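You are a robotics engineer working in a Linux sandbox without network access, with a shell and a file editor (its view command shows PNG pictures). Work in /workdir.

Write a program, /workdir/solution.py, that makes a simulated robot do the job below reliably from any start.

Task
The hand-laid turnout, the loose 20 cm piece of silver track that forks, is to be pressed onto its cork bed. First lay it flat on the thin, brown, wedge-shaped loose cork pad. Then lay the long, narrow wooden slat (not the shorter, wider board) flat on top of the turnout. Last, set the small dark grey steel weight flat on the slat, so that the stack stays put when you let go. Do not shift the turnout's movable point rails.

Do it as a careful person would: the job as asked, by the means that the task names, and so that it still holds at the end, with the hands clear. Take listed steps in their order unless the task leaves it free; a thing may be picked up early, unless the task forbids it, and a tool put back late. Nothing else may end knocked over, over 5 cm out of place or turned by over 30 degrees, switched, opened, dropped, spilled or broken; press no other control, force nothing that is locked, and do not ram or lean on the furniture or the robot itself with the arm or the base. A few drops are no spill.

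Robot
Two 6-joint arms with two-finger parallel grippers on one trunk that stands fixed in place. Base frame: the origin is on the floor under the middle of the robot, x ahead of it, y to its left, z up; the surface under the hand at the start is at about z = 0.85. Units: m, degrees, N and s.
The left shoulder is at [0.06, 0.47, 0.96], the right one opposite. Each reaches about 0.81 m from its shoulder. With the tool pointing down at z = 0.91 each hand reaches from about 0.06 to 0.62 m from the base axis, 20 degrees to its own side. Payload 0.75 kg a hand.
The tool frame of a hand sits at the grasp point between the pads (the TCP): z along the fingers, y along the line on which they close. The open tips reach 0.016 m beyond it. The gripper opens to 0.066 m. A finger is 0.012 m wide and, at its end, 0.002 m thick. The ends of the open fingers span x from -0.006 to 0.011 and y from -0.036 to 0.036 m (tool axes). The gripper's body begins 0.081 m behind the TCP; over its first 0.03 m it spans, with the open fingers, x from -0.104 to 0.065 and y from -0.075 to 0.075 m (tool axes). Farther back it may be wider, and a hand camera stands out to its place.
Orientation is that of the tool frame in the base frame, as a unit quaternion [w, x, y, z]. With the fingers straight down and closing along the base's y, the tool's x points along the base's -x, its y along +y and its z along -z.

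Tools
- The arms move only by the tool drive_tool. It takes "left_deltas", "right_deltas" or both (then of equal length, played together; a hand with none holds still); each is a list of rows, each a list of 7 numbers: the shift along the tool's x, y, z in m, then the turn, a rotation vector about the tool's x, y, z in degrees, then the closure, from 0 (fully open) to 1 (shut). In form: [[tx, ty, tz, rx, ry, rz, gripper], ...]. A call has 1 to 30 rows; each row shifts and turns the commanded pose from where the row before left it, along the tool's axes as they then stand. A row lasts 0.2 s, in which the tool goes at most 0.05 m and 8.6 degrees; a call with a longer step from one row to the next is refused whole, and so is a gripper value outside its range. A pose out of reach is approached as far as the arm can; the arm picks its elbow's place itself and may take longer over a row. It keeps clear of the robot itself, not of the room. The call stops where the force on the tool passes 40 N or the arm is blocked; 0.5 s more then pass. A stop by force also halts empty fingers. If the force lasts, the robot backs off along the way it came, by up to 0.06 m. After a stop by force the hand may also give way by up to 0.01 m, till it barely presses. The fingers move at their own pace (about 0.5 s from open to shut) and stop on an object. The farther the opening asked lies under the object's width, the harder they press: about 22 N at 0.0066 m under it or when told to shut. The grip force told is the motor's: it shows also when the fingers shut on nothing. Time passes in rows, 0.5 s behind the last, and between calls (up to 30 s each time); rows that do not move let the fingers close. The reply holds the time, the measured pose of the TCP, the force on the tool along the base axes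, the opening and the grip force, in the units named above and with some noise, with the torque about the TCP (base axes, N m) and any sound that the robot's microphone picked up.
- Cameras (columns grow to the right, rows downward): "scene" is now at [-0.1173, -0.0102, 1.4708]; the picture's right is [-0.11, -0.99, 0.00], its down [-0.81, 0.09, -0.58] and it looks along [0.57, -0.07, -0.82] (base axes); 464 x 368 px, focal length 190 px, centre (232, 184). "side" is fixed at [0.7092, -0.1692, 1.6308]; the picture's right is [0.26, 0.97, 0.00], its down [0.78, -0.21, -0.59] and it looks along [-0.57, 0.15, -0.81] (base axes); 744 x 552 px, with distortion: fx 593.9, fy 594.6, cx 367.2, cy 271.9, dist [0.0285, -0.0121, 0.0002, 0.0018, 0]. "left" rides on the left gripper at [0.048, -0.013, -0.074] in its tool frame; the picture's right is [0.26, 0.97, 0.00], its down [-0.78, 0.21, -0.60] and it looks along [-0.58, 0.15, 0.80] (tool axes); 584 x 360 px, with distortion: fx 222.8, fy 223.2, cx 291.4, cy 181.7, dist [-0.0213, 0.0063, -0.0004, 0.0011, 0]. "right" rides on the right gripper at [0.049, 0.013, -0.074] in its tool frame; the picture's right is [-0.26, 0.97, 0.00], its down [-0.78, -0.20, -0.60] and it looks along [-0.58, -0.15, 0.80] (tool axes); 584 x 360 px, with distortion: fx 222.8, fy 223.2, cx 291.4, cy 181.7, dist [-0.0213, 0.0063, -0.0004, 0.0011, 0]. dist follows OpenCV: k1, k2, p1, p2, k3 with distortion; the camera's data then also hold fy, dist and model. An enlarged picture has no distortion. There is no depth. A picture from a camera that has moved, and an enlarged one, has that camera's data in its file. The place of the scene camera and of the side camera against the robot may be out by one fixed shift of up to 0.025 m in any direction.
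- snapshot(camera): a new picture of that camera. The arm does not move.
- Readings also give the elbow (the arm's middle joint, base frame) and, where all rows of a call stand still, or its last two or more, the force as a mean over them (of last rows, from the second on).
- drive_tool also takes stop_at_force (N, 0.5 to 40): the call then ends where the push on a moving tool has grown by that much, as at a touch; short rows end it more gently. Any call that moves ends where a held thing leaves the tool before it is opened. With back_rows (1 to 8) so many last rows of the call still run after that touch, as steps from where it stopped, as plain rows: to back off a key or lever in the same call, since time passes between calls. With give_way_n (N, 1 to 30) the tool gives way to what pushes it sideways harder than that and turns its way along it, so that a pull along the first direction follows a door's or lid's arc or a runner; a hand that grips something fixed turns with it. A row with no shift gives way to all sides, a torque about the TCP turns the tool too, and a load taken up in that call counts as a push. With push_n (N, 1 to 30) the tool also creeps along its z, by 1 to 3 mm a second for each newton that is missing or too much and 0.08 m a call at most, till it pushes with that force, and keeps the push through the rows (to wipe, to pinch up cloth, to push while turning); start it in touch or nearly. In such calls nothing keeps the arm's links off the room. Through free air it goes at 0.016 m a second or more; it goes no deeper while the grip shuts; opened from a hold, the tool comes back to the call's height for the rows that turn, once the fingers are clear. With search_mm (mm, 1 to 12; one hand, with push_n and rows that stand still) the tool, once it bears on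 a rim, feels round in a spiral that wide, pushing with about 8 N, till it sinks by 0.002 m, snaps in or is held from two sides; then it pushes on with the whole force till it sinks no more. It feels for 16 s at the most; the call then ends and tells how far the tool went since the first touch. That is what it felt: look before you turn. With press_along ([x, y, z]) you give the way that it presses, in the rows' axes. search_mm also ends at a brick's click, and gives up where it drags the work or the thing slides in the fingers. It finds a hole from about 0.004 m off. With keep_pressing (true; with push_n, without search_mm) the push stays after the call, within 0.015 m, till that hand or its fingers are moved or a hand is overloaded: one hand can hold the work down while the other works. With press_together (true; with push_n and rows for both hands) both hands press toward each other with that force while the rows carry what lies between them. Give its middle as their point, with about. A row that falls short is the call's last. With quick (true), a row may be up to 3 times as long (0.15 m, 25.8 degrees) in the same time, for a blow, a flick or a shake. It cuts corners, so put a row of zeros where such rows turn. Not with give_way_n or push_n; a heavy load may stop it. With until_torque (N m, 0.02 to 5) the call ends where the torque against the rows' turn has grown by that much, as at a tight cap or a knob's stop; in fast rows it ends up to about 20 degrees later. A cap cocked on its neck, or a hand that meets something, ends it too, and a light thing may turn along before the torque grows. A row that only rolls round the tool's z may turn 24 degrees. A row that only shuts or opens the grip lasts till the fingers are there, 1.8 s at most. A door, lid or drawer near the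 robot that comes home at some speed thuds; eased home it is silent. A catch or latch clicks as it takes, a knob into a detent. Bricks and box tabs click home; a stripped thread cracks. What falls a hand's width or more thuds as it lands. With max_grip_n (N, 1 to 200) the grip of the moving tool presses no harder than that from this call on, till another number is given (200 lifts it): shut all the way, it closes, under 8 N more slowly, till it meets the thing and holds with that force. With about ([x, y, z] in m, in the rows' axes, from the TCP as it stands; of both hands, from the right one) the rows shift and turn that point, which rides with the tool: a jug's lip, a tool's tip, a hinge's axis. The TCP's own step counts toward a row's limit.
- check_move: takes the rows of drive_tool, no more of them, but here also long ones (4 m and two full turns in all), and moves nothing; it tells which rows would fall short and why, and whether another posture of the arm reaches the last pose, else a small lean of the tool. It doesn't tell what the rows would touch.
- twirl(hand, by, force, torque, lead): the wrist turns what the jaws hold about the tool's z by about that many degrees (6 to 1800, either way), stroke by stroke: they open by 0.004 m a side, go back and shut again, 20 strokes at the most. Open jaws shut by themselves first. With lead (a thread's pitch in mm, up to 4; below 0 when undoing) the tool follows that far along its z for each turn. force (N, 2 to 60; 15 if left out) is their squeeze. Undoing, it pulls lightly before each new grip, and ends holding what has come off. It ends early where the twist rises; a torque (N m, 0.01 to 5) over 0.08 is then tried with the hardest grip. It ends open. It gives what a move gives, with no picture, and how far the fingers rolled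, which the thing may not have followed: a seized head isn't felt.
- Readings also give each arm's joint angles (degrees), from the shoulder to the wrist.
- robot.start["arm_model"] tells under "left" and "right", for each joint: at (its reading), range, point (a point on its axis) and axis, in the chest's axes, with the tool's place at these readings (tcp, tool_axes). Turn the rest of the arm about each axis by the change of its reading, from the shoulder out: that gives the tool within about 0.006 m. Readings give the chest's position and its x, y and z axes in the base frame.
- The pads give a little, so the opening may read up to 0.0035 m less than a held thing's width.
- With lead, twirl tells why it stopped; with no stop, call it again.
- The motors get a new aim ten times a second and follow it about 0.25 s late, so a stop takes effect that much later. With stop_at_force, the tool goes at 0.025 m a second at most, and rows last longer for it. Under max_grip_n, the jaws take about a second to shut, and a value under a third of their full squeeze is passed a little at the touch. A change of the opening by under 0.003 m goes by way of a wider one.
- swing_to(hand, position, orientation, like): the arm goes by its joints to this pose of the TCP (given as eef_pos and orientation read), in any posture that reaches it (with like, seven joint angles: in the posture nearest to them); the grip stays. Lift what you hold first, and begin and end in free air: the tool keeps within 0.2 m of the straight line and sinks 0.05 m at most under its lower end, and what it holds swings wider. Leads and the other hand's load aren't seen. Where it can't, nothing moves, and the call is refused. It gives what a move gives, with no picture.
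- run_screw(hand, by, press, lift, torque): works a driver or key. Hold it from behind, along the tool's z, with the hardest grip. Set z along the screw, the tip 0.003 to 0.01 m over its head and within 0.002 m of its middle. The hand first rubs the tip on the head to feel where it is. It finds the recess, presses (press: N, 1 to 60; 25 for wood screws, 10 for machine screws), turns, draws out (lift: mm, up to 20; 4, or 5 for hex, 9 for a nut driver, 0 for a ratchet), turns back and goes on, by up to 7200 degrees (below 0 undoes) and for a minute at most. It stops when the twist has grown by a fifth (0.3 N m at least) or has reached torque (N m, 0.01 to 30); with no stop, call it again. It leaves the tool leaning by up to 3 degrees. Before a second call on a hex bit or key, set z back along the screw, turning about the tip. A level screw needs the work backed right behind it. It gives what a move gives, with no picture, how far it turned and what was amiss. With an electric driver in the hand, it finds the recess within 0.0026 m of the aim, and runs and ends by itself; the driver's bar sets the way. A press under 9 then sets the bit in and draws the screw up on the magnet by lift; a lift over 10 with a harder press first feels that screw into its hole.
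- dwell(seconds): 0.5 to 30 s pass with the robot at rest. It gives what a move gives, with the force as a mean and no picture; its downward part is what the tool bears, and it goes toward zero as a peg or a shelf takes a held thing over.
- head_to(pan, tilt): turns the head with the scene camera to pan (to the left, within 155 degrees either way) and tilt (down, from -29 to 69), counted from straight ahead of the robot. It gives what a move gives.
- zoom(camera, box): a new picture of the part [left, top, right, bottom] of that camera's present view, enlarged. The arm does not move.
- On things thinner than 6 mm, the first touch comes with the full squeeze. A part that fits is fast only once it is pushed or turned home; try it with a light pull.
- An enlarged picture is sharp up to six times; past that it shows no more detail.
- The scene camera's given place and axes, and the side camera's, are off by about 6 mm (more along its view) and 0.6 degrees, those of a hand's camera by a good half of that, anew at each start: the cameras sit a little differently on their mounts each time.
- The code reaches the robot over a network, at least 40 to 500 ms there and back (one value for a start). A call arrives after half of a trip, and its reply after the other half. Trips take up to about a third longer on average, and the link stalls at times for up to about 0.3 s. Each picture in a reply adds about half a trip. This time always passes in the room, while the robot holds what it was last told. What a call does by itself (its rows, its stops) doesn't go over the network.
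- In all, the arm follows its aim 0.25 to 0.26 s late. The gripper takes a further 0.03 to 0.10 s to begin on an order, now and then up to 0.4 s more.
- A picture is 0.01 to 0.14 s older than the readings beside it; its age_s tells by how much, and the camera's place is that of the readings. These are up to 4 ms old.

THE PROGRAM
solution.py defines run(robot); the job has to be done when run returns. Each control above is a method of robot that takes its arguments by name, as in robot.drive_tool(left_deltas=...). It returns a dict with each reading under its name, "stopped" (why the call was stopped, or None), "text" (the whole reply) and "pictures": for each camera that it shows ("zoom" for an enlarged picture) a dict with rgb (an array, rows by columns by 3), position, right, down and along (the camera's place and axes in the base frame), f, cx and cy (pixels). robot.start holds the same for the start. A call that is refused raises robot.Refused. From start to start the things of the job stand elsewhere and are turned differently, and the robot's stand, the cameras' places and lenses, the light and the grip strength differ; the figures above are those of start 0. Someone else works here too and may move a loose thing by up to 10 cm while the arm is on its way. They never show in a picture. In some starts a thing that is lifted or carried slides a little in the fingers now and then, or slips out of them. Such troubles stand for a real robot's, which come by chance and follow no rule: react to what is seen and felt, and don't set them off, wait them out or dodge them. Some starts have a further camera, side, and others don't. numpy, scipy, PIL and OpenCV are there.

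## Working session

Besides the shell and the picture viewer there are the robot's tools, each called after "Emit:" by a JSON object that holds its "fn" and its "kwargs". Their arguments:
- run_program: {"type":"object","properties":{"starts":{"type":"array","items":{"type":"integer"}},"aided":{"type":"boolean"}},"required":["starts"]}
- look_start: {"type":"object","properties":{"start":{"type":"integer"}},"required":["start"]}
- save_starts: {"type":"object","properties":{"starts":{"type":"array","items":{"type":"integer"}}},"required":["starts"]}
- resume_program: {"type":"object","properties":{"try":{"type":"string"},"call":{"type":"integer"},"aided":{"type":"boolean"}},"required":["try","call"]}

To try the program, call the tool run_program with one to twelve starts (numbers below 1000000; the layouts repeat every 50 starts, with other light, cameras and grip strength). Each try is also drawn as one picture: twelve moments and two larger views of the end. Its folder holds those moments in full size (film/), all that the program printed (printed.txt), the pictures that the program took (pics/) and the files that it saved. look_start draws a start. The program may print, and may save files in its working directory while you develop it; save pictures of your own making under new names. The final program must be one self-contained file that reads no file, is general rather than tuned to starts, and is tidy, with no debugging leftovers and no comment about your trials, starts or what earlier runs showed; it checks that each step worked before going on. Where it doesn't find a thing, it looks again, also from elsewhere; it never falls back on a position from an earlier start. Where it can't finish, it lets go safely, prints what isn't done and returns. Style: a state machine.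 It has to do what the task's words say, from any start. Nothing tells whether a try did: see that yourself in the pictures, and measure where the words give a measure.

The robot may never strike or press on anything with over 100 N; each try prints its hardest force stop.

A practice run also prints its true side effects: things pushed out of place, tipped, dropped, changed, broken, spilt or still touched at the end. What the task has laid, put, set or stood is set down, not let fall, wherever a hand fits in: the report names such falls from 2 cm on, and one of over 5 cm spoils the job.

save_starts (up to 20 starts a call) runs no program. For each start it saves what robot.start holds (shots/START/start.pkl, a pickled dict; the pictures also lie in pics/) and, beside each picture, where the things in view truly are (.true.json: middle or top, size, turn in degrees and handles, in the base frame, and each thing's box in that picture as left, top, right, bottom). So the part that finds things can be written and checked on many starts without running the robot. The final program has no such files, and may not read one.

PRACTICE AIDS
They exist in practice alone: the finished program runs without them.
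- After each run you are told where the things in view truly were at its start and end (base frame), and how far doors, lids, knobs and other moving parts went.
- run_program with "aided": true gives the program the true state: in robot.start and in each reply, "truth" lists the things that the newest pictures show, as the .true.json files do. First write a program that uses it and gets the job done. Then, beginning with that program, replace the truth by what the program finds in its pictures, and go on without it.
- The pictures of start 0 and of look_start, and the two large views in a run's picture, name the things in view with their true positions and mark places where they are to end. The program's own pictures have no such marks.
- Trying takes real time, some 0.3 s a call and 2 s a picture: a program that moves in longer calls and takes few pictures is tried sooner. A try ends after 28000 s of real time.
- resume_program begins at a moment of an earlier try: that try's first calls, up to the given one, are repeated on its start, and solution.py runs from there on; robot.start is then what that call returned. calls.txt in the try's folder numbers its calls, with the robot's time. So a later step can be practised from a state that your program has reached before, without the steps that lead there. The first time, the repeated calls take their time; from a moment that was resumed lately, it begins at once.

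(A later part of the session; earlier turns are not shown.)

View /workdir/v/a.png

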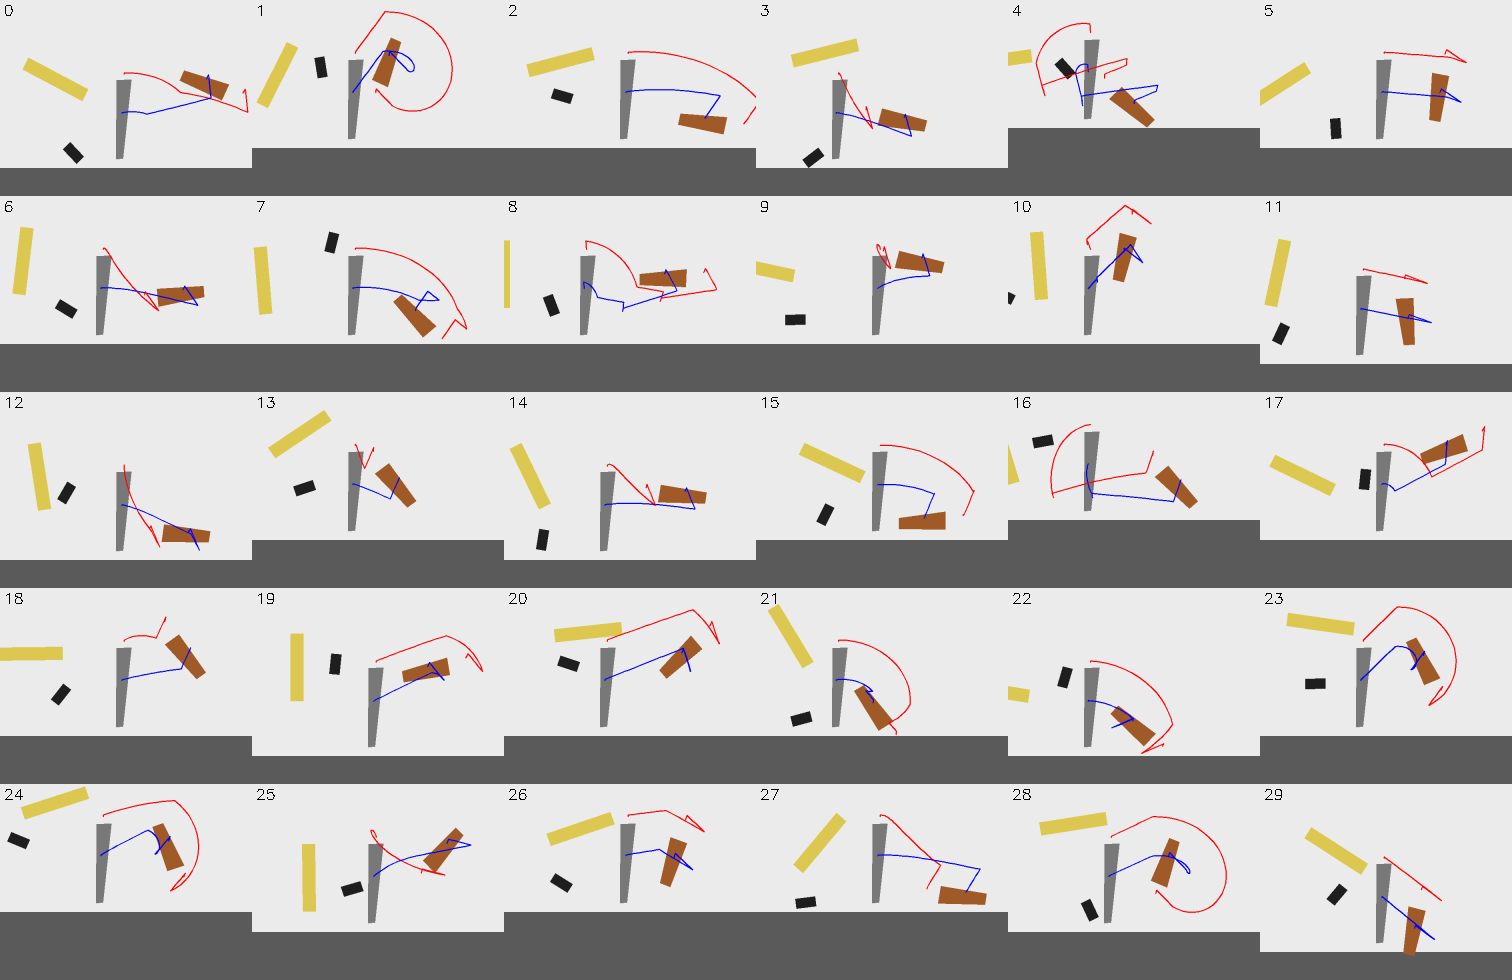

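```bash
cd /workdir; ls; cat build.sh; wc -l src/*.py; cat src/a_base.py
```

```text
__pycache__
base0.py
build.sh
det.pkl
dv.py
jl.pkl
jl.py
kin0.py
lab.py
maps.pkl
pic.py
pics
runs
shots
sm.py
solution.py
src
src_v1
src_v2
src_v3
src_v4
start0
survey.py
t1.py
t10.py
t11.py
t12.py
t13.py
t14.py
t15.py
t16.py
t17.py
t18.py
t19.py
t2.py
t20.py
t21.py
t22.py
t23.py
t24.py
t25.py
t26.py
t27.py
t28.py
t29.py
t3.py
t30.py
t31.py
t32.py
t33.py
t34.py
t35.py
t36.py
t37.py
t38.py
t39.py
t4.py
t40.py
t41.py
t42.py
t43.py
t44.py
t45.py
t46.py
t5.py
t6.py
t7.py
t8.py
t9.py
tr.py
v
vis0.py
cd /workdir/src; cat a_base.py a_shapes.py b_arm.py c_job.py dev.py > ../solution.py; python3 -m py_compile ../solution.py
  317 src/a_base.py
  162 src/a_shapes.py
  312 src/b_arm.py
  486 src/c_job.py
   24 src/dev.py
   41 src/x_collect.py
   39 src/x_grasp.py
   21 src/x_ident.py
   28 src/x_pitch.py
 1430 total
import copy

import cv2
import numpy as np
from scipy.optimize import least_squares
from scipy.spatial.transform import Rotation

BENCH_Z = 0.85
TIP = np.array([0.003, 0, 0.0157])     # the middle between the fingertips, from the TCP
HAND_LENGTH = 0.2                      # from the wrist to the TCP
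FULL_OPENING = 0.066


# ---------------------------------------------------------------- poses (4 x 4 matrices)

def pose(position=(0, 0, 0), rotation=np.eye(3)):
    matrix = np.eye(4)
    matrix[:3, :3], matrix[:3, 3] = rotation, position
    return matrix


def turn(vector):
    """Rotation matrix of a rotation vector in degrees."""
    return cv2.Rodrigues(np.radians(np.array(vector, float)))[0]


def turn_vector(rotation):
    return Rotation.from_matrix(rotation).as_rotvec(degrees=True)


def level_pose(x, y, z, yaw):
    return pose((x, y, z), turn((0, 0, yaw)))


def yaw_of(matrix):
    return np.degrees(np.arctan2(matrix[1, 0], matrix[0, 0]))


def wrap(angle, period=360):
    return (angle + period / 2) % period - period / 2


def raised(matrix, height):
    return pose((0, 0, height)) @ matrix


def carry(matrix, points):
    return np.asarray(points, float) @ matrix[:3, :3].T + matrix[:3, 3]


def inverse(matrix):
    return np.linalg.inv(matrix)


def gap(a, b):
    """Shift (m) and turn (degrees) that lead from pose a to pose b."""
    return b[:3, 3] - a[:3, 3], turn_vector(b[:3, :3] @ a[:3, :3].T)


def between(a, b, share):
    shift, spin = gap(a, b)
    return pose(a[:3, 3] + share * shift, turn(share * spin) @ a[:3, :3])


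FINGERS_DOWN = pose(rotation=np.diag([-1.0, 1.0, -1.0]))


# ---------------------------------------------------------------- pictures

def blur(image, sigma):
    return cv2.GaussianBlur(image, (0, 0), sigma)


def masked_blur(image, mask, sigma):
    mask = np.float32(mask if image.ndim == 2 else np.dstack([mask] * 3))
    return blur(image * mask, sigma) / (blur(mask, sigma) + 1e-4)


def disc(radius):
    return cv2.getStructuringElement(cv2.MORPH_ELLIPSE, (2 * radius + 1, 2 * radius + 1))


def shrink(mask, radius):
    return cv2.erode(mask.astype(np.uint8), disc(radius)) > 0


def grow(mask, radius):
    return cv2.dilate(mask.astype(np.uint8), disc(radius)) > 0


LATTICE = np.stack(np.meshgrid(*[np.linspace(-1, 1, 11)] * 3), -1).reshape(-1, 3)


def plane_points(frame, xs, ys):
    """A grid in the xy plane of a frame: rows run along x, columns along y."""
    x, y = np.meshgrid(xs, ys, indexing="ij")
    return carry(frame, np.stack([x, y, np.zeros_like(x)], -1))


class View:
    """A picture, as logarithms of its colours, with the camera that took it."""

    def __init__(self, picture):
        self.log = np.log(np.asarray(picture["rgb"], np.float32) + 4)
        axes = np.array([picture["right"], picture["down"], picture["along"]], float).T
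        self.pose = pose(picture["position"], Rotation.from_matrix(axes).as_matrix())
        self.focal = np.array([picture["f"], picture.get("fy", picture["f"])], float)
        self.centre = np.array([picture["cx"], picture["cy"]], float) - 0.5
        self.distortion = np.array(picture.get("dist", np.zeros(5)), float)
        self.clear = np.ones(self.log.shape[:2], bool)

    @property
    def eye(self):
        return self.pose[:3, 3]

    def project(self, points):
        local = carry(inverse(self.pose), points)
        depth = np.maximum(local[..., 2], 1e-3)
        x, y = local[..., 0] / depth, local[..., 1] / depth
        k1, k2, p1, p2, k3 = self.distortion
        r = np.minimum(x * x + y * y, 4)
        gain = 1 + r * (k1 + r * (k2 + r * k3))
        bent = [x * gain + 2 * p1 * x * y + p2 * (r + 2 * x * x),
                y * gain + 2 * p2 * x * y + p1 * (r + 2 * y * y)]
        return np.stack(bent, -1) * self.focal + self.centre

    def covered_by(self, points):
        """The pixels that a convex body with these corners hides."""
        hull = cv2.convexHull(np.round(self.project(points)).astype(np.int32))
        return cv2.fillConvexPoly(np.zeros(self.clear.shape, np.uint8), hull, 1) > 0

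    def without(self, points):
        """The same view with a convex body left out."""
        view = copy.copy(self)
        view.clear = self.clear & ~self.covered_by(points)
        return view

    def hide_fingers(self):
        """Leaves out the large dark parts that reach in from the picture's lower edge."""
        light = blur(self.log.mean(2), 1)
        dark = grow(shrink(light < np.percentile(light, 90) - 1.05, 3), 3)
        labels = cv2.connectedComponents(dark.astype(np.uint8))[1]
        self.clear = ~grow(dark & np.isin(labels, labels[-1]), 2)

    def fit_fingers(self, opening):
        """Moves a hand's camera, placed in the hand's frame, to where the fingers' outline fits; returns how well."""
        edges = []
        for side in (1, -1):
            flare = 0.083 if side * self.eye[1] > 0 else 0.21
            outline = np.array([[(-1.3 - 30 * flare, 0, -14), (-1.3 - 3 * flare, 0, 13)], [(0.4, 0, 16), (5.6, 0, 16)],
                                [(9.5, 2, 13), (13.3, 8, -4)]])
            edges += list(((outline / 1000 + (0, opening / 2, 0)) * (1, side, 1))[:, ::side])
        rim = np.array([np.linspace(*edge, 7) for edge in edges])
        along = np.diff(self.project(np.array(edges)), axis=1)
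        outward = along[..., ::-1] * (1, -1) / np.linalg.norm(along, axis=2, keepdims=True)
        for span, sigma in ((0.011, 3), (0.003, 1.5), (0.0008, 1.2)):
            light = blur(np.exp(self.log).mean(2), sigma)
            steps = np.stack([cv2.Sobel(light, -1, 1, 0), cv2.Sobel(light, -1, 0, 1)], -1)
            strongest = cv2.dilate(np.linalg.norm(steps, axis=2), disc(int(2 * sigma)))
            steps /= np.hypot(strongest, 3 / sigma * cv2.erode(light, disc(int(3 * sigma))))[..., None]
            pixels = self.project(rim.reshape(-1, 3) - span * LATTICE[:, None]).astype(np.float32)
            found = cv2.remap(steps, pixels, None, cv2.INTER_LINEAR).reshape(-1, *rim.shape[:2], 2)
            support = (found * outward).sum(3).mean((1, 2))
            self.pose = pose(span * LATTICE[support.argmax()]) @ self.pose
        return support.max()

    def sample(self, points, image, mask):
        """The image at a grid of points in space, and which of them lie inside the mask."""
        pixels = self.project(points).astype(np.float32)
        values = cv2.remap(image, pixels, None, cv2.INTER_LINEAR, borderMode=cv2.BORDER_REPLICATE)
        return values, cv2.remap(mask.astype(np.float32), pixels, None, cv2.INTER_LINEAR) > 0.99


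def bare_wood(log, valid):
    """Pixels that have the colour of the bench top and lie on no sharp edge."""
    log = blur(log, 0.8)
    light, warmth = log.mean(2), log[..., 0] - log[..., 2]
    top = np.percentile(light[valid], 85)
    usual = np.median(warmth[valid & (light > top - 0.3)])
    slope = np.hypot(cv2.Sobel(light, -1, 1, 0), cv2.Sobel(light, -1, 0, 1)) / 8
    wood = valid & (light > top - 0.7) & (warmth > usual - 0.22) & (warmth < usual + 0.3)
    return shrink(wood & (slope < 0.05), 2)


def grain(grey, mask, sigma):
    """The wood's fine pattern, freed from lighting and contrast."""
    detail = (masked_blur(grey, mask, sigma) - masked_blur(grey, mask, 3 * sigma)) * mask
    return detail / (np.sqrt(masked_blur(detail * detail, mask, 6 * sigma)) + 0.003)


def pose_jacobian(rays, slope_x, slope_y):
    """How a picture laid onto the bench changes as its camera shifts and turns."""
    shift = np.stack([slope_x, slope_y, -(slope_x * rays[:, 0] + slope_y * rays[:, 1]) / rays[:, 2]], 1)
    return np.hstack([shift, np.cross(rays, shift)])


class BenchMap(View):
    """The scene camera's views joined into one that looks straight down, a pixel to a millimetre.

    The grain of the bench top in it tells where a hand's camera truly is.
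    """

    XS = np.arange(0.12, 0.70, 0.001)
    YS = np.arange(-0.50, 0.52, 0.001)

    def __init__(self, views):
        eye = views[0].eye
        self.points = plane_points(pose((0, 0, BENCH_Z)), self.XS, self.YS)
        total, weights = 0, 0
        for view in views:
            colours, seen = view.sample(self.points, view.log, view.clear)
            weight = cv2.distanceTransform(seen.astype(np.uint8), cv2.DIST_L2, 3) ** 2
            total, weights = total + colours * weight[..., None], weights + weight
        super().__init__({"rgb": np.exp(total / (weights[..., None] + 1e-6)) - 4, "position": eye,
                          "right": (0, 1, 0), "down": (1, 0, 0), "along": (0, 0, -1),
                          "f": 1000 * (eye[2] - BENCH_Z), "cx": 1000 * (eye[1] - self.YS[0]) + 0.5,
                          "cy": 1000 * (eye[0] - self.XS[0]) + 0.5})
        self.clear = weights > 0
        self.wood = bare_wood(self.log, self.clear)
        self.grey = self.log.mean(2)
        self.colour = np.median(self.log[self.wood], 0)
        bright = shrink(blur(self.grey, 1.5) > self.colour.mean() - 0.3, 5)
        _, labels, stats, _ = cv2.connectedComponentsWithStats(bright.astype(np.uint8))
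        largest = cv2.findNonZero((labels == 1 + stats[1:, cv2.CC_STAT_AREA].argmax()).astype(np.uint8))
        self.clear &= grow(cv2.fillConvexPoly(np.zeros(labels.shape, np.uint8), cv2.convexHull(largest), 1), 5)
        self.wood &= self.clear

    def distance_to(self, mask):
        """A function that tells how far places (complex) are from the marked part of the map."""
        distance = cv2.distanceTransform((~mask).astype(np.uint8), cv2.DIST_L2, 3) / 1000

        def look_up(places):
            rows = np.clip((1000 * (places.real - self.XS[0])).astype(int), 0, len(self.XS) - 1)
            columns = np.clip((1000 * (places.imag - self.YS[0])).astype(int), 0, len(self.YS) - 1)
            return distance[rows, columns]
        return look_up

    def _window(self, view, cell):
        """Points, grey values and wood mask of the map under a camera, in cells of `cell` mm."""
        height = view.eye[2] - BENCH_Z
        middle = view.eye - 0.6 * height * view.pose[:3, 2] / view.pose[2, 2]
        reach = min(0.3, 1.7 * height)
        spans = []
        for axis, centre in zip((self.XS, self.YS), middle):
            first, last = np.searchsorted(axis, (centre - reach, centre + reach))
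            spans.append(slice(first, last - (last - first) % cell))
        parts = [layer[tuple(spans)].astype(np.float32) for layer in (self.points, self.grey, self.wood)]
        points, grey, wood = [cv2.resize(part, None, fx=1 / cell, fy=1 / cell, interpolation=cv2.INTER_AREA)
                              for part in parts]
        return points, grey, wood > 0.99

    @staticmethod
    def _lay(view, grey, wood, points):
        """A hand's picture laid onto the bench, without the parts that are too far off to be sharp."""
        values, valid = view.sample(points, grey, wood)
        rays = points - view.eye
        footprint = np.linalg.norm(rays, axis=2) * (rays @ view.pose[:3, 2]) / -rays[..., 2] / view.focal[0]
        return values, valid & (footprint < 0.004)

    def _search(self, view, grey, wood):
        """Moves the view to where its grain fits best, within 6 cm and 6 degrees."""
        cell, margin = 3, 20
        points, map_grey, map_wood = self._window(view, cell)
        pattern = np.pad(grain(map_grey, map_wood, 1.5), margin)
        start, best = view.pose, (-1, view.pose)
        for yaw in (-6, -3, 0, 3, 6):
            view.pose = pose(start[:3, 3], turn((0, 0, yaw)) @ start[:3, :3])
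            values, valid = self._lay(view, blur(grey, 1), wood, points)
            patch = grain(values, valid, 1.5)
            energy = cv2.matchTemplate(pattern ** 2, valid.astype(np.float32), cv2.TM_CCORR)
            score = cv2.matchTemplate(pattern, patch, cv2.TM_CCORR) / np.sqrt((energy + 10) * ((patch ** 2).sum() + 10))
            row, column = np.unravel_index(score.argmax(), score.shape)
            if score.max() > best[0]:
                best = score.max(), pose(np.array([row - margin, column - margin, 0]) * cell / 1000) @ view.pose
        view.pose = best[1]

    def register(self, view, search=False):
        """Corrects the view's pose by the grain.

        Returns the normal equations of the last step, or None if the grain does not match. Their
        unknowns are the camera's shift and turn and the tilt of the camera that made the map.
        """
        grey, wood = view.log.mean(2), bare_wood(view.log, view.clear)
        if search:
            self._search(view, grey, wood)
        for cell, sigma in ((3, 1.3), (2, 1.0), (1, 1.1)):
            points, map_grey, map_wood = self._window(view, cell)
            smooth = blur(grey, max(0.3, 0.27e-3 * cell * view.focal[0] / (view.eye[2] - BENCH_Z)))
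            for _ in range(8):
                values, valid = self._lay(view, smooth, wood, points)
                valid &= map_wood
                used = shrink(valid, 1)
                if used.sum() * cell ** 2 < 2000:
                    return None
                seen, known = grain(values, valid, sigma), grain(map_grey, valid, sigma)
                slopes = [cv2.Sobel(seen + known, -1, dx, 1 - dx)[used] / (0.016 * cell) for dx in (0, 1)]
                jacobian = np.hstack([pose_jacobian(points[used] - view.eye, *slopes),
                                      -pose_jacobian(points[used] - self.eye, *slopes)[:, 3:5]])
                weighted = jacobian / (0.1 + masked_blur((seen - known) ** 2, valid, 4)[used, None])
                matrix, vector = weighted.T @ jacobian, weighted.T @ (seen - known)[used]
                step = 1.5 * np.linalg.solve(matrix[:6, :6], vector[:6])
                if np.abs(step[:3]).max() > 0.25 * (view.eye[2] - BENCH_Z):
                    return None
                view.pose = pose(view.eye + step[:3], turn(np.degrees(step[3:])) @ view.pose[:3, :3])
                if np.abs(step[:3]).max() < 5e-5 * cell and np.abs(step[3:]).max() < 3e-4 * cell:
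                    break
        return (matrix, vector) if np.corrcoef(seen[used], known[used])[0, 1] > 0.45 else None


def camera_tilt(equations):
    """The turn of the map's camera that makes the map agree best with several registered views."""
    matrix, vector = np.eye(2) / np.radians(0.2) ** 2, np.zeros(2)
    for full, right in equations:
        coupling = full[6:, :6] @ np.linalg.inv(full[:6, :6])
        matrix += full[6:, 6:] - coupling @ full[:6, 6:]
        vector += right[6:] - coupling @ right[:6]
    return np.append(np.degrees(np.linalg.solve(matrix, vector)), 0)
```

```bash
cd /workdir; cat src/a_shapes.py
```

```text
# ---------------------------------------------------------------- the things of the job

# From the logarithms of red, green and blue to lightness (which counts little), yellowness and redness.
HUES = np.float32([[1 / 12, 0.5, 0.7], [1 / 12, 0.5, -0.7], [1 / 12, -1, 0]])


class Shape:
    """A flat thing with one straight side, given by its widths (to the left) at stations along it, in mm.

    Its frame lies in the middle of its underside, with x toward the wider end. Its tint is its
    colour against the bench top's, in HUES; its mix of the HUES is higher on it than around it.
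    """

    def __init__(self, name, stations, widths, height, tint, tolerance, mix=None, rim_height=None,
                 fringe=0, grips=(0,), overhang=0):
        def midway(station, half):
            """The frame midway between the sides over a stretch of them, and the width there."""
            near, middle, far = np.interp((station - half, station, station + half), stations, widths)
            return level_pose(station / 1000, middle / 2000, 0, np.degrees((far - near) / 4 / half)), abs(middle) / 1000

        self.name, self.height, self.face = name, height / 1000, pose((0, 0, (rim_height or height) / 1000))
        self.tint, self.tolerance, self.mix = np.array(tint), tolerance, mix
        self.length = (stations[-1] - stations[0] + 2 * overhang) / 1000
        self.period = 180 if widths[0] == widths[-1] else 360
        frame, self.width = midway(0, stations[-1])
        self.holds = [(inverse(frame) @ hold, width) for hold, width in (midway(station, 5) for station in grips)]
        corners = [(stations[0], 0, 0), (stations[-1], 0, 0)] + [(x, y, 0) for x, y in zip(stations, widths)][::-1]
        self.corners = carry(inverse(frame), np.array(corners) / 1000)
        rim, normals = [], []
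        outline = self.corners @ (1, 1j, 0)
        for first, side in zip(outline, np.roll(outline, -1) - outline):
            count = int(abs(side) / (0.003 if abs(side.real) > abs(side.imag) else 0.002))
            rim += [first + side * (k + 1) / (count + 1) for k in range(count)]
            normals += [-1j * side / abs(side) * np.sign(widths[0])] * count
        self.normals = np.array(normals)
        self.rim = np.array(rim) - 1j * self.normals.imag * fringe / 1000

    def _shade(self, view, colours, seen, xs, ys):
        """A value that is higher on the thing than around it: its mix, or else the likeness to its colour."""
        if self.mix:
            return colours @ np.float32(self.mix)
        if isinstance(view, BenchMap):
            own = view.colour @ HUES + self.tint
        else:               # a hand casts shadows, so the colour along the thing's middle line stands in
            core = seen & (np.abs(xs) < 0.42 * self.length)[:, None] & (np.abs(ys) < 0.27 * self.width)
            near = np.exp(-np.abs(xs[:, None] - xs) / 0.004)
            own = (near @ (colours * core[..., None]).sum(1) / (near @ core.sum(1) + 1e-30)[:, None])[:, None]
        return np.float32(0.5 / (1 + np.square((masked_blur(colours, seen, 1) - own) / 0.075).sum(2)))

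    def _edges(self, view, frame, xs, ys, sigma):
        """Which way the shade falls off in a plane, as arrows of length 0 to 1, and where that is seen."""
        cell = xs[1] - xs[0]
        pixels = cell * view.focal[0] / np.linalg.norm(view.eye - frame[:3, 3])
        colours, seen = view.sample(plane_points(frame, xs, ys), blur(view.log @ HUES, max(0.3, 0.4 * pixels)),
                                    view.clear)
        shade = masked_blur(self._shade(view, colours, seen, xs, ys), seen, sigma / cell)
        if self.mix:        # wipes out thin lines, such as a neighbour's shaded side
            shade = cv2.morphologyEx(shade, cv2.MORPH_OPEN, disc(int(0.003 / cell)))
        steps = np.stack([cv2.Sobel(shade, -1, 0, 1), cv2.Sobel(shade, -1, 1, 0)], -1) * -0.31 * sigma / cell
        seen = shrink(seen, int(sigma / cell) + 1)
        steps *= seen[..., None]
        strongest = cv2.dilate(np.linalg.norm(steps, axis=2), disc(int(1.5 * sigma / cell)))
        return np.float32(np.dstack([steps / np.hypot(strongest, 0.07)[..., None], seen]))

    def fit(self, view, place, reach=0.006, scale=1):
        """The best place near the given one, how well the rim shows there, and how much of it is in view."""
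        cell = 0.0005
        xs, ys = [np.arange(-half, half, cell) for half in np.abs(self.corners).max(0)[:2] + 2 * reach + 0.008]
        field = self._edges(view, place @ self.face, xs, ys, 0.0012)
        steps, best = LATTICE * (1, 1, 2 / self.length), np.zeros(3)
        for span in (reach, reach / 4, reach / 16):
            tries = best + span * steps
            spin = np.exp(1j * tries[:, 2:])
            spots = (scale * self.rim * spin + tries[:, :1] + 1j * tries[:, 1:2] - xs[0] - 1j * ys[0]) / cell
            found = cv2.remap(field, np.float32(spots.imag), np.float32(spots.real), cv2.INTER_LINEAR)
            support = ((found[..., 0] + 1j * found[..., 1]) * np.conj(self.normals * spin)).real.mean(1)
            index = (support - 0.01 * np.square(tries * (1, 1, self.length / 2) / reach).sum(1)).argmax()
            best = tries[index]
        share = found[index, :, 2].mean()
        return place @ level_pose(*best[:2], 0, np.degrees(best[2])), support[index] / max(share, 0.1), share

    def _candidates(self, bench, count=4):
        """The likeliest places on the bench, whichever way the thing is turned."""
        cell = 0.0025
        xs, ys = np.arange(0.14, 0.68, cell), np.arange(-0.46, 0.48, cell)
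        margin = int(self.length / 2 / cell) + 4
        field = self._edges(bench, raised(self.face, BENCH_Z), xs, ys, cell)
        along, across = np.pad(field[..., 0], margin), np.pad(field[..., 1], margin)
        best, yaws = np.zeros((2, len(xs), len(ys)), np.float32)
        for yaw in np.arange(0, self.period, 0.7 / self.length):
            spin, score = np.exp(1j * np.radians(yaw)), np.zeros_like(best)
            for point, normal in zip(self.rim[::2] * spin / cell, self.normals[::2] * spin):
                row, column = round(point.real) + margin, round(point.imag) + margin
                window = np.s_[row:row + len(xs), column:column + len(ys)]
                score += cv2.addWeighted(along[window], normal.real, across[window], normal.imag, 0)
            yaws[score > best], best = yaw, np.maximum(best, score)
        places = []
        for _ in range(count):
            row, column = np.unravel_index(best.argmax(), best.shape)
            places += [level_pose(xs[row], ys[column], BENCH_Z, yaws[row, column] + flip)
                       for flip in range(0, self.period, 180)]
            cv2.circle(best, (int(column), int(row)), int(0.03 / cell), 0, -1)
        return places

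    def _off_colour(self, bench, place):
        """How far the colour within the rim is from the thing's own."""
        inside = np.outer((0.2, 0.5, 0.8), self.rim)
        points = carry(place @ self.face, np.stack([inside.real, inside.imag, 0 * inside.real], -1))
        colours, seen = bench.sample(points, blur(bench.log, 1), bench.clear)
        if seen.sum() < 10:
            return 0
        return np.linalg.norm((np.median(colours[seen], 0) - bench.colour) @ HUES - self.tint)

    def find(self, bench, guesses):
        """The best place on a map that has the thing's outline and colour, or None."""
        best, top = None, 0.66
        for guess in guesses + self._candidates(bench):
            place, score, share = self.fit(bench, guess)
            score -= 0.15 * (1 - share)
            if score > top and share > 0.2 and self._off_colour(bench, place) < self.tolerance:
                best, top = place, score
        note('   find', self.name, None if best is None else (best[:3, 3] * 1e3, round(yaw_of(best), 1)), '%.2f' % top)
        return best

    def apparent_size(self, bench):
        """How large the thing looks on a map, against its true size; None if it is not found."""
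        place = self.find(bench, [])
        if place is not None:
            return max(np.arange(0.94, 1.062, 0.0025), key=lambda scale: self.fit(bench, place, 0.004, scale)[1])

    def offset(self, place, other):
        """How far another place is from this one: lengthwise, sideways (m) and turned (degrees)."""
        relative = inverse(place) @ other
        return np.array([relative[0, 3], relative[1, 3], wrap(yaw_of(relative), self.period)])

    def footprint(self, place, margin=0.0):
        """The corners of the convex area that the thing covers, with a margin around it."""
        half = np.abs(self.corners[:, 0]).max()
        corners = self.corners * (self.length / 2 / half, 1, 0)
        return carry(place, corners + margin * np.sign(corners))

    def body(self, place, margin):
        footprint = self.footprint(place, margin)
        return np.vstack([footprint, footprint + place[:3, 2] * self.height])


PAD = Shape("cork pad", (-59.5, 59.5), (27.5, 43.5), 3, tint=(-0.088, 0.12, 0.032), tolerance=0.045)
TURNOUT = Shape("turnout", (-87, -60, -30, 0, 40, 90), (-17.5, -18, -19.5, -23.2, -29.3, -36.8), 3,
                tint=(-0.11, -0.16, -0.028), tolerance=0.13, mix=(-1.8, -0.85, 0), rim_height=1.8,
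                fringe=0.5, grips=(-37, -47), overhang=13)
SLAT = Shape("slat", (-84, 84), (32, 32), 4, tint=(-0.033, 0.087, 0), tolerance=0.035,
             grips=(0, -15, 15, -30, 30, -50, 50))
WEIGHT = Shape("weight", (-25, 25), (25, 25), 20, tint=(-0.058, -0.38, -0.078), tolerance=0.09, mix=(0, -1, 0))
STACK = (PAD, TURNOUT, SLAT, WEIGHT)


def overlap(first, second):
    """Whether two footprints overlap."""
    hulls = [cv2.convexHull(np.float32(1000 * corners[:, :2])) for corners in (first, second)]
    return cv2.intersectConvexConvex(*hulls)[0] > 1
```

```bash
cd /workdir; cat src/b_arm.py
```

```text
# ---------------------------------------------------------------- arms

class Trouble(Exception):
    """A step did not work out; the job goes on from a fresh look at the bench."""


class Chain:
    """The kinematics of one arm, in its six moving joints (degrees)."""

    JOINTS = [0, 1, 3, 4, 5, 6]

    def __init__(self, model, chest):
        self.rest = np.array(model["at"])[self.JOINTS]
        self.limits = np.array(model["range"])[self.JOINTS]
        self.points = carry(chest, model["point"])[self.JOINTS]
        axes = np.array(model["axis"])[self.JOINTS] @ chest[:3, :3].T
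        self.axes = axes / np.linalg.norm(axes, axis=1)[:, None]
        self.tool = chest @ pose(model["tcp"], Rotation.from_matrix(np.array(model["tool_axes"]).T).as_matrix())

    def _links(self, joints):
        links = [np.eye(4)]
        for axis, point, angle in zip(self.axes, self.points, joints - self.rest):
            rotation = turn(axis * angle)
            links.append(links[-1] @ pose(point - rotation @ point, rotation))
        return links

    def forward(self, joints):
        return self._links(joints)[-1] @ self.tool

    def solve(self, target, joints):
        """The joints nearest to the given ones that reach the target, or come as near as they can."""
        joints = np.array(joints, float)
        for _ in range(30):
            links = self._links(joints)
            tool = links[-1] @ self.tool
            shift, spin = gap(tool, target)
            if np.abs(shift).max() < 1e-5 and np.abs(spin).max() < 2e-3:
                break
            axes = np.array([link[:3, :3] @ axis for link, axis in zip(links, self.axes)])
            levers = tool[:3, 3] - [carry(link, point) for link, point in zip(links, self.points)]
            jacobian = np.vstack([np.cross(axes, levers).T, axes.T])
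            error = np.append(np.degrees(shift), spin)
            step = np.linalg.solve(jacobian.T @ jacobian + 1e-6 * np.eye(6), jacobian.T @ error)
            joints += step * min(1, 25 / np.abs(step).max())
            joints[2] = max(joints[2], 19)
        return joints


class Arm:
    """One arm, steered by where its hand truly is on the bench map.

    Each picture of the hand's camera refines the model of the joints' offsets. Friction holds
    each joint back by a lag that depends on the way it turns; the commands lead by that lag.
    """

    MODEL_SPREAD = np.array([2.0] * 6 + [0.001] * 3 + [0.3] * 3 + [0.015, 0.015, 0.003] + [0.3, 0.3, 0.6])
    LAG = np.array([[-0.15, 0.28, -0.03, -0.1, -0.3, -0.15],       # of a joint that turns up
                    [0.15, 2.45, 0.85, 0.1, 0.22, 0.15]])          # of one that turns down
    DEAD_BAND = np.array([0.08, 0.25, 0.15, 0.2, 0.2, 0.3])        # no joint is reversed for less
    # From shoulder to wrist. The straighter the arm, the sooner its friction reads as a force that stops it.
    EASY_STRETCH, SAFE_STRETCH, FULL_STRETCH = 0.555, 0.586, 0.599

    def __init__(self, robot, side):
        start = robot.start
        self.robot, self.side = robot, side
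        self.chain = Chain(start["arm_model"][side],
                           pose(start["chest position"], np.array(start["chest axes"]).T))
        self.shoulder = self.chain.points[1]
        self.lag, self.drift, self.way = self.LAG, np.zeros((2, 6)), np.zeros(6)
        self.asked_opening, self.easy_stretch = FULL_OPENING, self.EASY_STRETCH
        self.sightings = []
        self.model, self.nudge = np.zeros(18), np.eye(4)
        self._read(start)
        self.aim = self.joints.copy()
        view = View(start["pictures"][side])
        view.pose = inverse(self.reading) @ view.pose
        view.fit_fingers(self.opening)
        self.mount = view.pose

    def _read(self, reply):
        w, x, y, z = reply[self.side + "_orientation"]
        self.reading = pose(reply[self.side + "_eef_pos"], Rotation.from_quat([x, y, z, w]).as_matrix())
        self.joints = self.chain.solve(self.reading, np.array(reply[self.side + "_joint angles"])[Chain.JOINTS])
        self.opening = reply[self.side + "_gripper_width"]
        self.grip_force = reply[self.side + "_grasp_force"]
        self.bears = reply[self.side + "_ft_force"][2] > 15     # more than the joints' friction accounts for

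    # ---- where the hand is

    @staticmethod
    def _frames(model):
        """The map's pose against the robot and the camera's against its drawn place."""
        middle = np.array([0.35, 0, BENCH_Z])
        rotation = turn(model[15:18])
        return pose(middle + model[12:15] - rotation @ middle, rotation), pose(model[6:9], turn(model[9:12]))

    def _predict(self, model, joints):
        outer, inner = self._frames(model)
        return outer @ self.chain.forward(joints + model[:6]) @ inner

    @property
    def hand(self):
        return self.nudge @ self._predict(self.model, self.joints)

    def joints_for(self, hand, near):
        outer, inner = self._frames(self.model)
        target = inverse(self.nudge @ outer) @ hand @ inverse(inner)
        return self.chain.solve(target, near + self.model[:6]) - self.model[:6]

    def learn(self, view, joints):
        """Takes in a registered picture of the hand's camera, made at these joints."""
        hand = view.pose @ inverse(self.mount)
        self.sightings = [sighting for sighting in self.sightings[-11:]
                          if np.abs(sighting[0] - joints).max() > 3] + [(joints, hand)]

        def misfit(scaled):
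            gaps = [gap(self._predict(scaled * self.MODEL_SPREAD, at), seen) for at, seen in self.sightings]
            return np.concatenate([scaled] + [np.append(shift / 0.0005, spin / 0.12) for shift, spin in gaps])

        self.model = least_squares(misfit, self.model / self.MODEL_SPREAD, max_nfev=4).x * self.MODEL_SPREAD
        self.nudge = hand @ inverse(self._predict(self.model, joints))

    def look(self, bench, held=None):
        """A picture of the hand's camera with its true pose. `held` are the corners of a load, in the hand's frame."""
        view = View(self.robot.snapshot(camera=self.side)["pictures"][self.side])
        view.hide_fingers()
        for search in (False, True):
            view.pose = self.hand @ self.mount
            backdrop = view if held is None else view.without(carry(self.hand, held))
            if bench.register(backdrop, search):
                note('   look', *[g * k for g, k in zip(gap(self.hand, backdrop.pose @ inverse(self.mount)), (1e3, 1))], search)
                self.learn(backdrop, self.joints)
                break
            note('   registration failed', search)
        view.pose = self.hand @ self.mount
        return view

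    def bearing(self, places):
        """Direction and distance from the shoulder to places on the map, as complex numbers."""
        return places - self._shoulder() @ (1, 1j, 0)

    def _shoulder(self):
        return carry(self.nudge @ self._frames(self.model)[0], self.shoulder)

    def stretch(self, wrists, height):
        """How far from the shoulder the wrist is at these places (complex) and this height."""
        return np.hypot(np.abs(self.bearing(wrists)), height - self._shoulder()[2])

    def within_reach(self, hand):
        """The hand's pose, drawn toward the shoulder as far as it takes to keep the elbow well bent."""
        wrist = carry(hand, (0, 0, -HAND_LENGTH))
        out = self.bearing(wrist @ (1, 1j, 0))
        reach = np.sqrt((self.easy_stretch + 0.023) ** 2 - (wrist[2] - self._shoulder()[2]) ** 2)
        back = out * min(0, reach / abs(out) - 1)
        return pose((back.real, back.imag, 0)) @ hand

    def leaning(self, hand):
        """The hand's pose, leant about the fingertips toward the shoulder if it is out of reach otherwise."""
        tip = pose(carry(hand, TIP))
        axis = -1j * np.exp(1j * np.angle(self.bearing(tip[:3, 3] @ (1, 1j, 0))))
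        for angle in range(13):
            leant = tip @ pose(rotation=turn((angle * axis.real, angle * axis.imag, 0))) @ inverse(tip) @ hand
            wrist = carry(leant, (0, 0, -HAND_LENGTH))
            if self.stretch(wrist @ (1, 1j, 0), wrist[2] + 0.015) < self.SAFE_STRETCH:
                break
        return leant

    # ---- moving

    def _drive(self, aims, **options):
        """Sends one row for each set of commanded joints."""
        rows, last = [], self.chain.forward(self.aim)
        closure = float(np.clip(1 - self.asked_opening / FULL_OPENING, 0, 1))
        for aim in aims:
            goal = self.chain.forward(aim)
            shift, spin = gap(last, goal)
            count = int(max(np.linalg.norm(shift) / 0.048, np.linalg.norm(spin) / 8.4)) + 1
            for step in [between(last, goal, (k + 1) / count) for k in range(count)]:
                delta = inverse(last) @ step
                rows.append([*map(float, delta[:3, 3]), *map(float, turn_vector(delta[:3, :3])), closure])
                last = step
        for first in range(0, len(rows), 30):
            reply = self.robot.drive_tool(**{self.side + "_deltas": rows[first:first + 30]}, **options)
            self._read(reply)
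            if reply["stopped"]:
                self.aim, self.way = self.joints.copy(), np.zeros(6)
                if "force" in reply["stopped"]:
                    self.easy_stretch = max(self.easy_stretch - 0.008, 0.53)
                raise Trouble(f"{self.side} arm: {reply['stopped']}")
        self.aim = aims[-1]

    def _load(self, hand):
        """Each joint's lag against its usual one: the shoulder's grows with the reach."""
        return np.array([1, np.linalg.norm((hand[:3, 3] - self.shoulder)[:2]) / 0.5, 1, 1, 1, 1])

    def _follow(self, hands, free):
        """Leads the hand through the poses, a row each. In free air it also learns the lags."""
        joints, aim, aims, start = self.joints, self.aim, [], self.hand[:3, 3]
        for hand in hands:
            goal = self.joints_for(hand, joints)
            moving = ((goal - joints) * self.way > 0) | (np.abs(goal - joints) > self.DEAD_BAND)
            self.way = np.where(moving, np.sign(goal - joints), self.way)
            lags = self._load(hand) * self.lag + np.exp(-np.linalg.norm(hand[:3, 3] - start) / 0.02) * self.drift
            aim = np.where(moving, goal - np.where(self.way > 0, *lags), aim)
            joints = np.where(moving, goal, joints)
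            aims.append(aim)
        self._drive(aims + aims[-1:])
        if free:
            extra = np.clip(self.joints - self.aim - self._load(self.hand) * self.lag, -0.6, 0.6)
            extra *= [self.way > 0, self.way < 0]
            self.lag, self.drift = self.lag + 0.12 * extra, 0.7 * extra

    def twist(self, hand):
        """How far the hand is turned against the line of the arm; the wrist cannot pass half a turn."""
        return wrap(yaw_of(hand @ FINGERS_DOWN) - np.angle(self.bearing(hand[:3, 3] @ (1, 1j, 0)), deg=True))

    def swing(self, start, goal):
        """The hand's turn about the vertical between two poses, the way round that the wrist allows."""
        twist = self.twist(goal) - self.twist(start)
        return twist + wrap(yaw_of(goal @ FINGERS_DOWN) - yaw_of(start @ FINGERS_DOWN) - twist)

    def route(self, *goals, step=0.025):
        """The hand's poses on straight ways from one goal to the next."""
        hands = [self.hand]
        for goal in goals:
            start = hands[-1]
            swing = self.swing(start, goal)
            unturned = pose(goal[:3, 3], turn((0, 0, -swing)) @ goal[:3, :3])
            shift, lean = gap(start, unturned)
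            count = int(max(np.linalg.norm(shift) / step, np.linalg.norm(lean) / 4, abs(swing) / 7)) + 1
            for share in np.arange(1, count + 1) / count:
                hand = between(start, unturned, share)
                hands.append(pose(hand[:3, 3], turn((0, 0, share * swing)) @ hand[:3, :3]))
        return hands

    def move(self, *goals, step=0.025, free=True):
        self._follow(self.route(*goals, step=step)[1:], free)

    def height_over(self, goal):
        return self.hand[2, 3] - goal[2, 3]

    def settle(self, goal, height):
        """Corrects the hand until it stands over the goal at about this height, or bears on something."""
        for _ in range(6):
            shift, spin = gap(self.hand, goal)
            now = self.height_over(goal)
            note('   settle', shift * 1e3, spin)
            aligned = np.hypot(*shift[:2]) < 0.0013 and np.abs(spin).max() < 0.7
            if self.bears or aligned and -0.003 < now - height < 0.0015:
                return
            self.move(raised(goal, now - 0.0003 if -0.002 < now - height < 0 else height), step=0.003)
        if np.hypot(*gap(self.hand, goal)[0][:2]) > 0.004:
            raise Trouble(f"the {self.side} hand does not get to its goal")

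    def _sink(self, goal, depth):
        """Lowers the hand toward the goal and past it, yielding the height asked for after each small step."""
        height = self.height_over(goal)
        while height > -depth:
            height = min(height, self.height_over(goal)) - np.clip(height / 3, 0.001, 0.004)
            self.move(raised(goal, height), step=0.002, free=height > 0.003)
            note('   down %.1f' % (height * 1e3), gap(goal, self.hand)[0] * 1e3, gap(goal, self.hand)[1])
            yield height

    def lower(self, goal):
        """Lowers the hand until it is at the goal, bears on something, or stalls though asked to go past it."""
        for height in self._sink(goal, 0.003):
            if self.height_over(goal) < 0.0007 or self.bears or height < min(self.height_over(goal) - 0.003, 0):
                return

    def touch(self, goal, opening):
        """Lowers the hand until it stalls or the fingertips rub, which shows as force in a short closing stroke."""
        self.asked_opening = opening + 0.0035
        for height in self._sink(goal, 0.008):
            if min(height, self.height_over(goal)) < 0.002:
                self.set_opening(opening)
                note('   rub %.1f %.1f' % (self.grip_force, 1e3 * (self.opening - opening)))
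                if self.grip_force > 0.9 or height < min(self.height_over(goal) - 0.0036, -0.002):
                    return
                self.asked_opening = opening + 0.0035
        raise Trouble(f"the {self.side} hand finds nothing to land on")

    def upright(self, x, y, z):
        """The hand pointing down, with y counted toward the arm's own side."""
        return pose((x, y if self.side == "left" else -y, z)) @ FINGERS_DOWN

    def park(self):
        """Swings the hand out of the head's view, by its joints."""
        target = self.upright(0.26, 0.37, 1.12)
        x, y, z, w = Rotation.from_matrix(target[:3, :3]).as_quat()
        like = np.insert(self.chain.solve(target, self.chain.rest), 2, 0)
        self._read(self.robot.swing_to(hand=self.side, position=[float(v) for v in target[:3, 3]],
                                       orientation=[float(v) for v in (w, x, y, z)],
                                       like=[float(v) for v in like]))
        self.aim, self.way = self.chain.solve(target, self.joints), np.zeros(6)

    def set_opening(self, opening, limit=200):
        self.asked_opening = opening
        self._drive([self.aim], max_grip_n=limit)

    def pinch(self, width):
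        """Closes slowly, so as not to jolt the thing, and squeezes once it is there. Tells whether it is."""
        for limit in (7, 7, 11, 16):
            self.set_opening(width - 0.005, limit)
            note('   pinch', limit, '%.1f %.1f' % (self.opening * 1e3, self.grip_force))
            if self.opening < width + 0.001:
                break
        if abs(self.opening - width) < 0.003:
            self.set_opening(0)
            note('   squeeze %.1f %.1f' % (self.opening * 1e3, self.grip_force))
        return abs(self.opening - width) < 0.003
```

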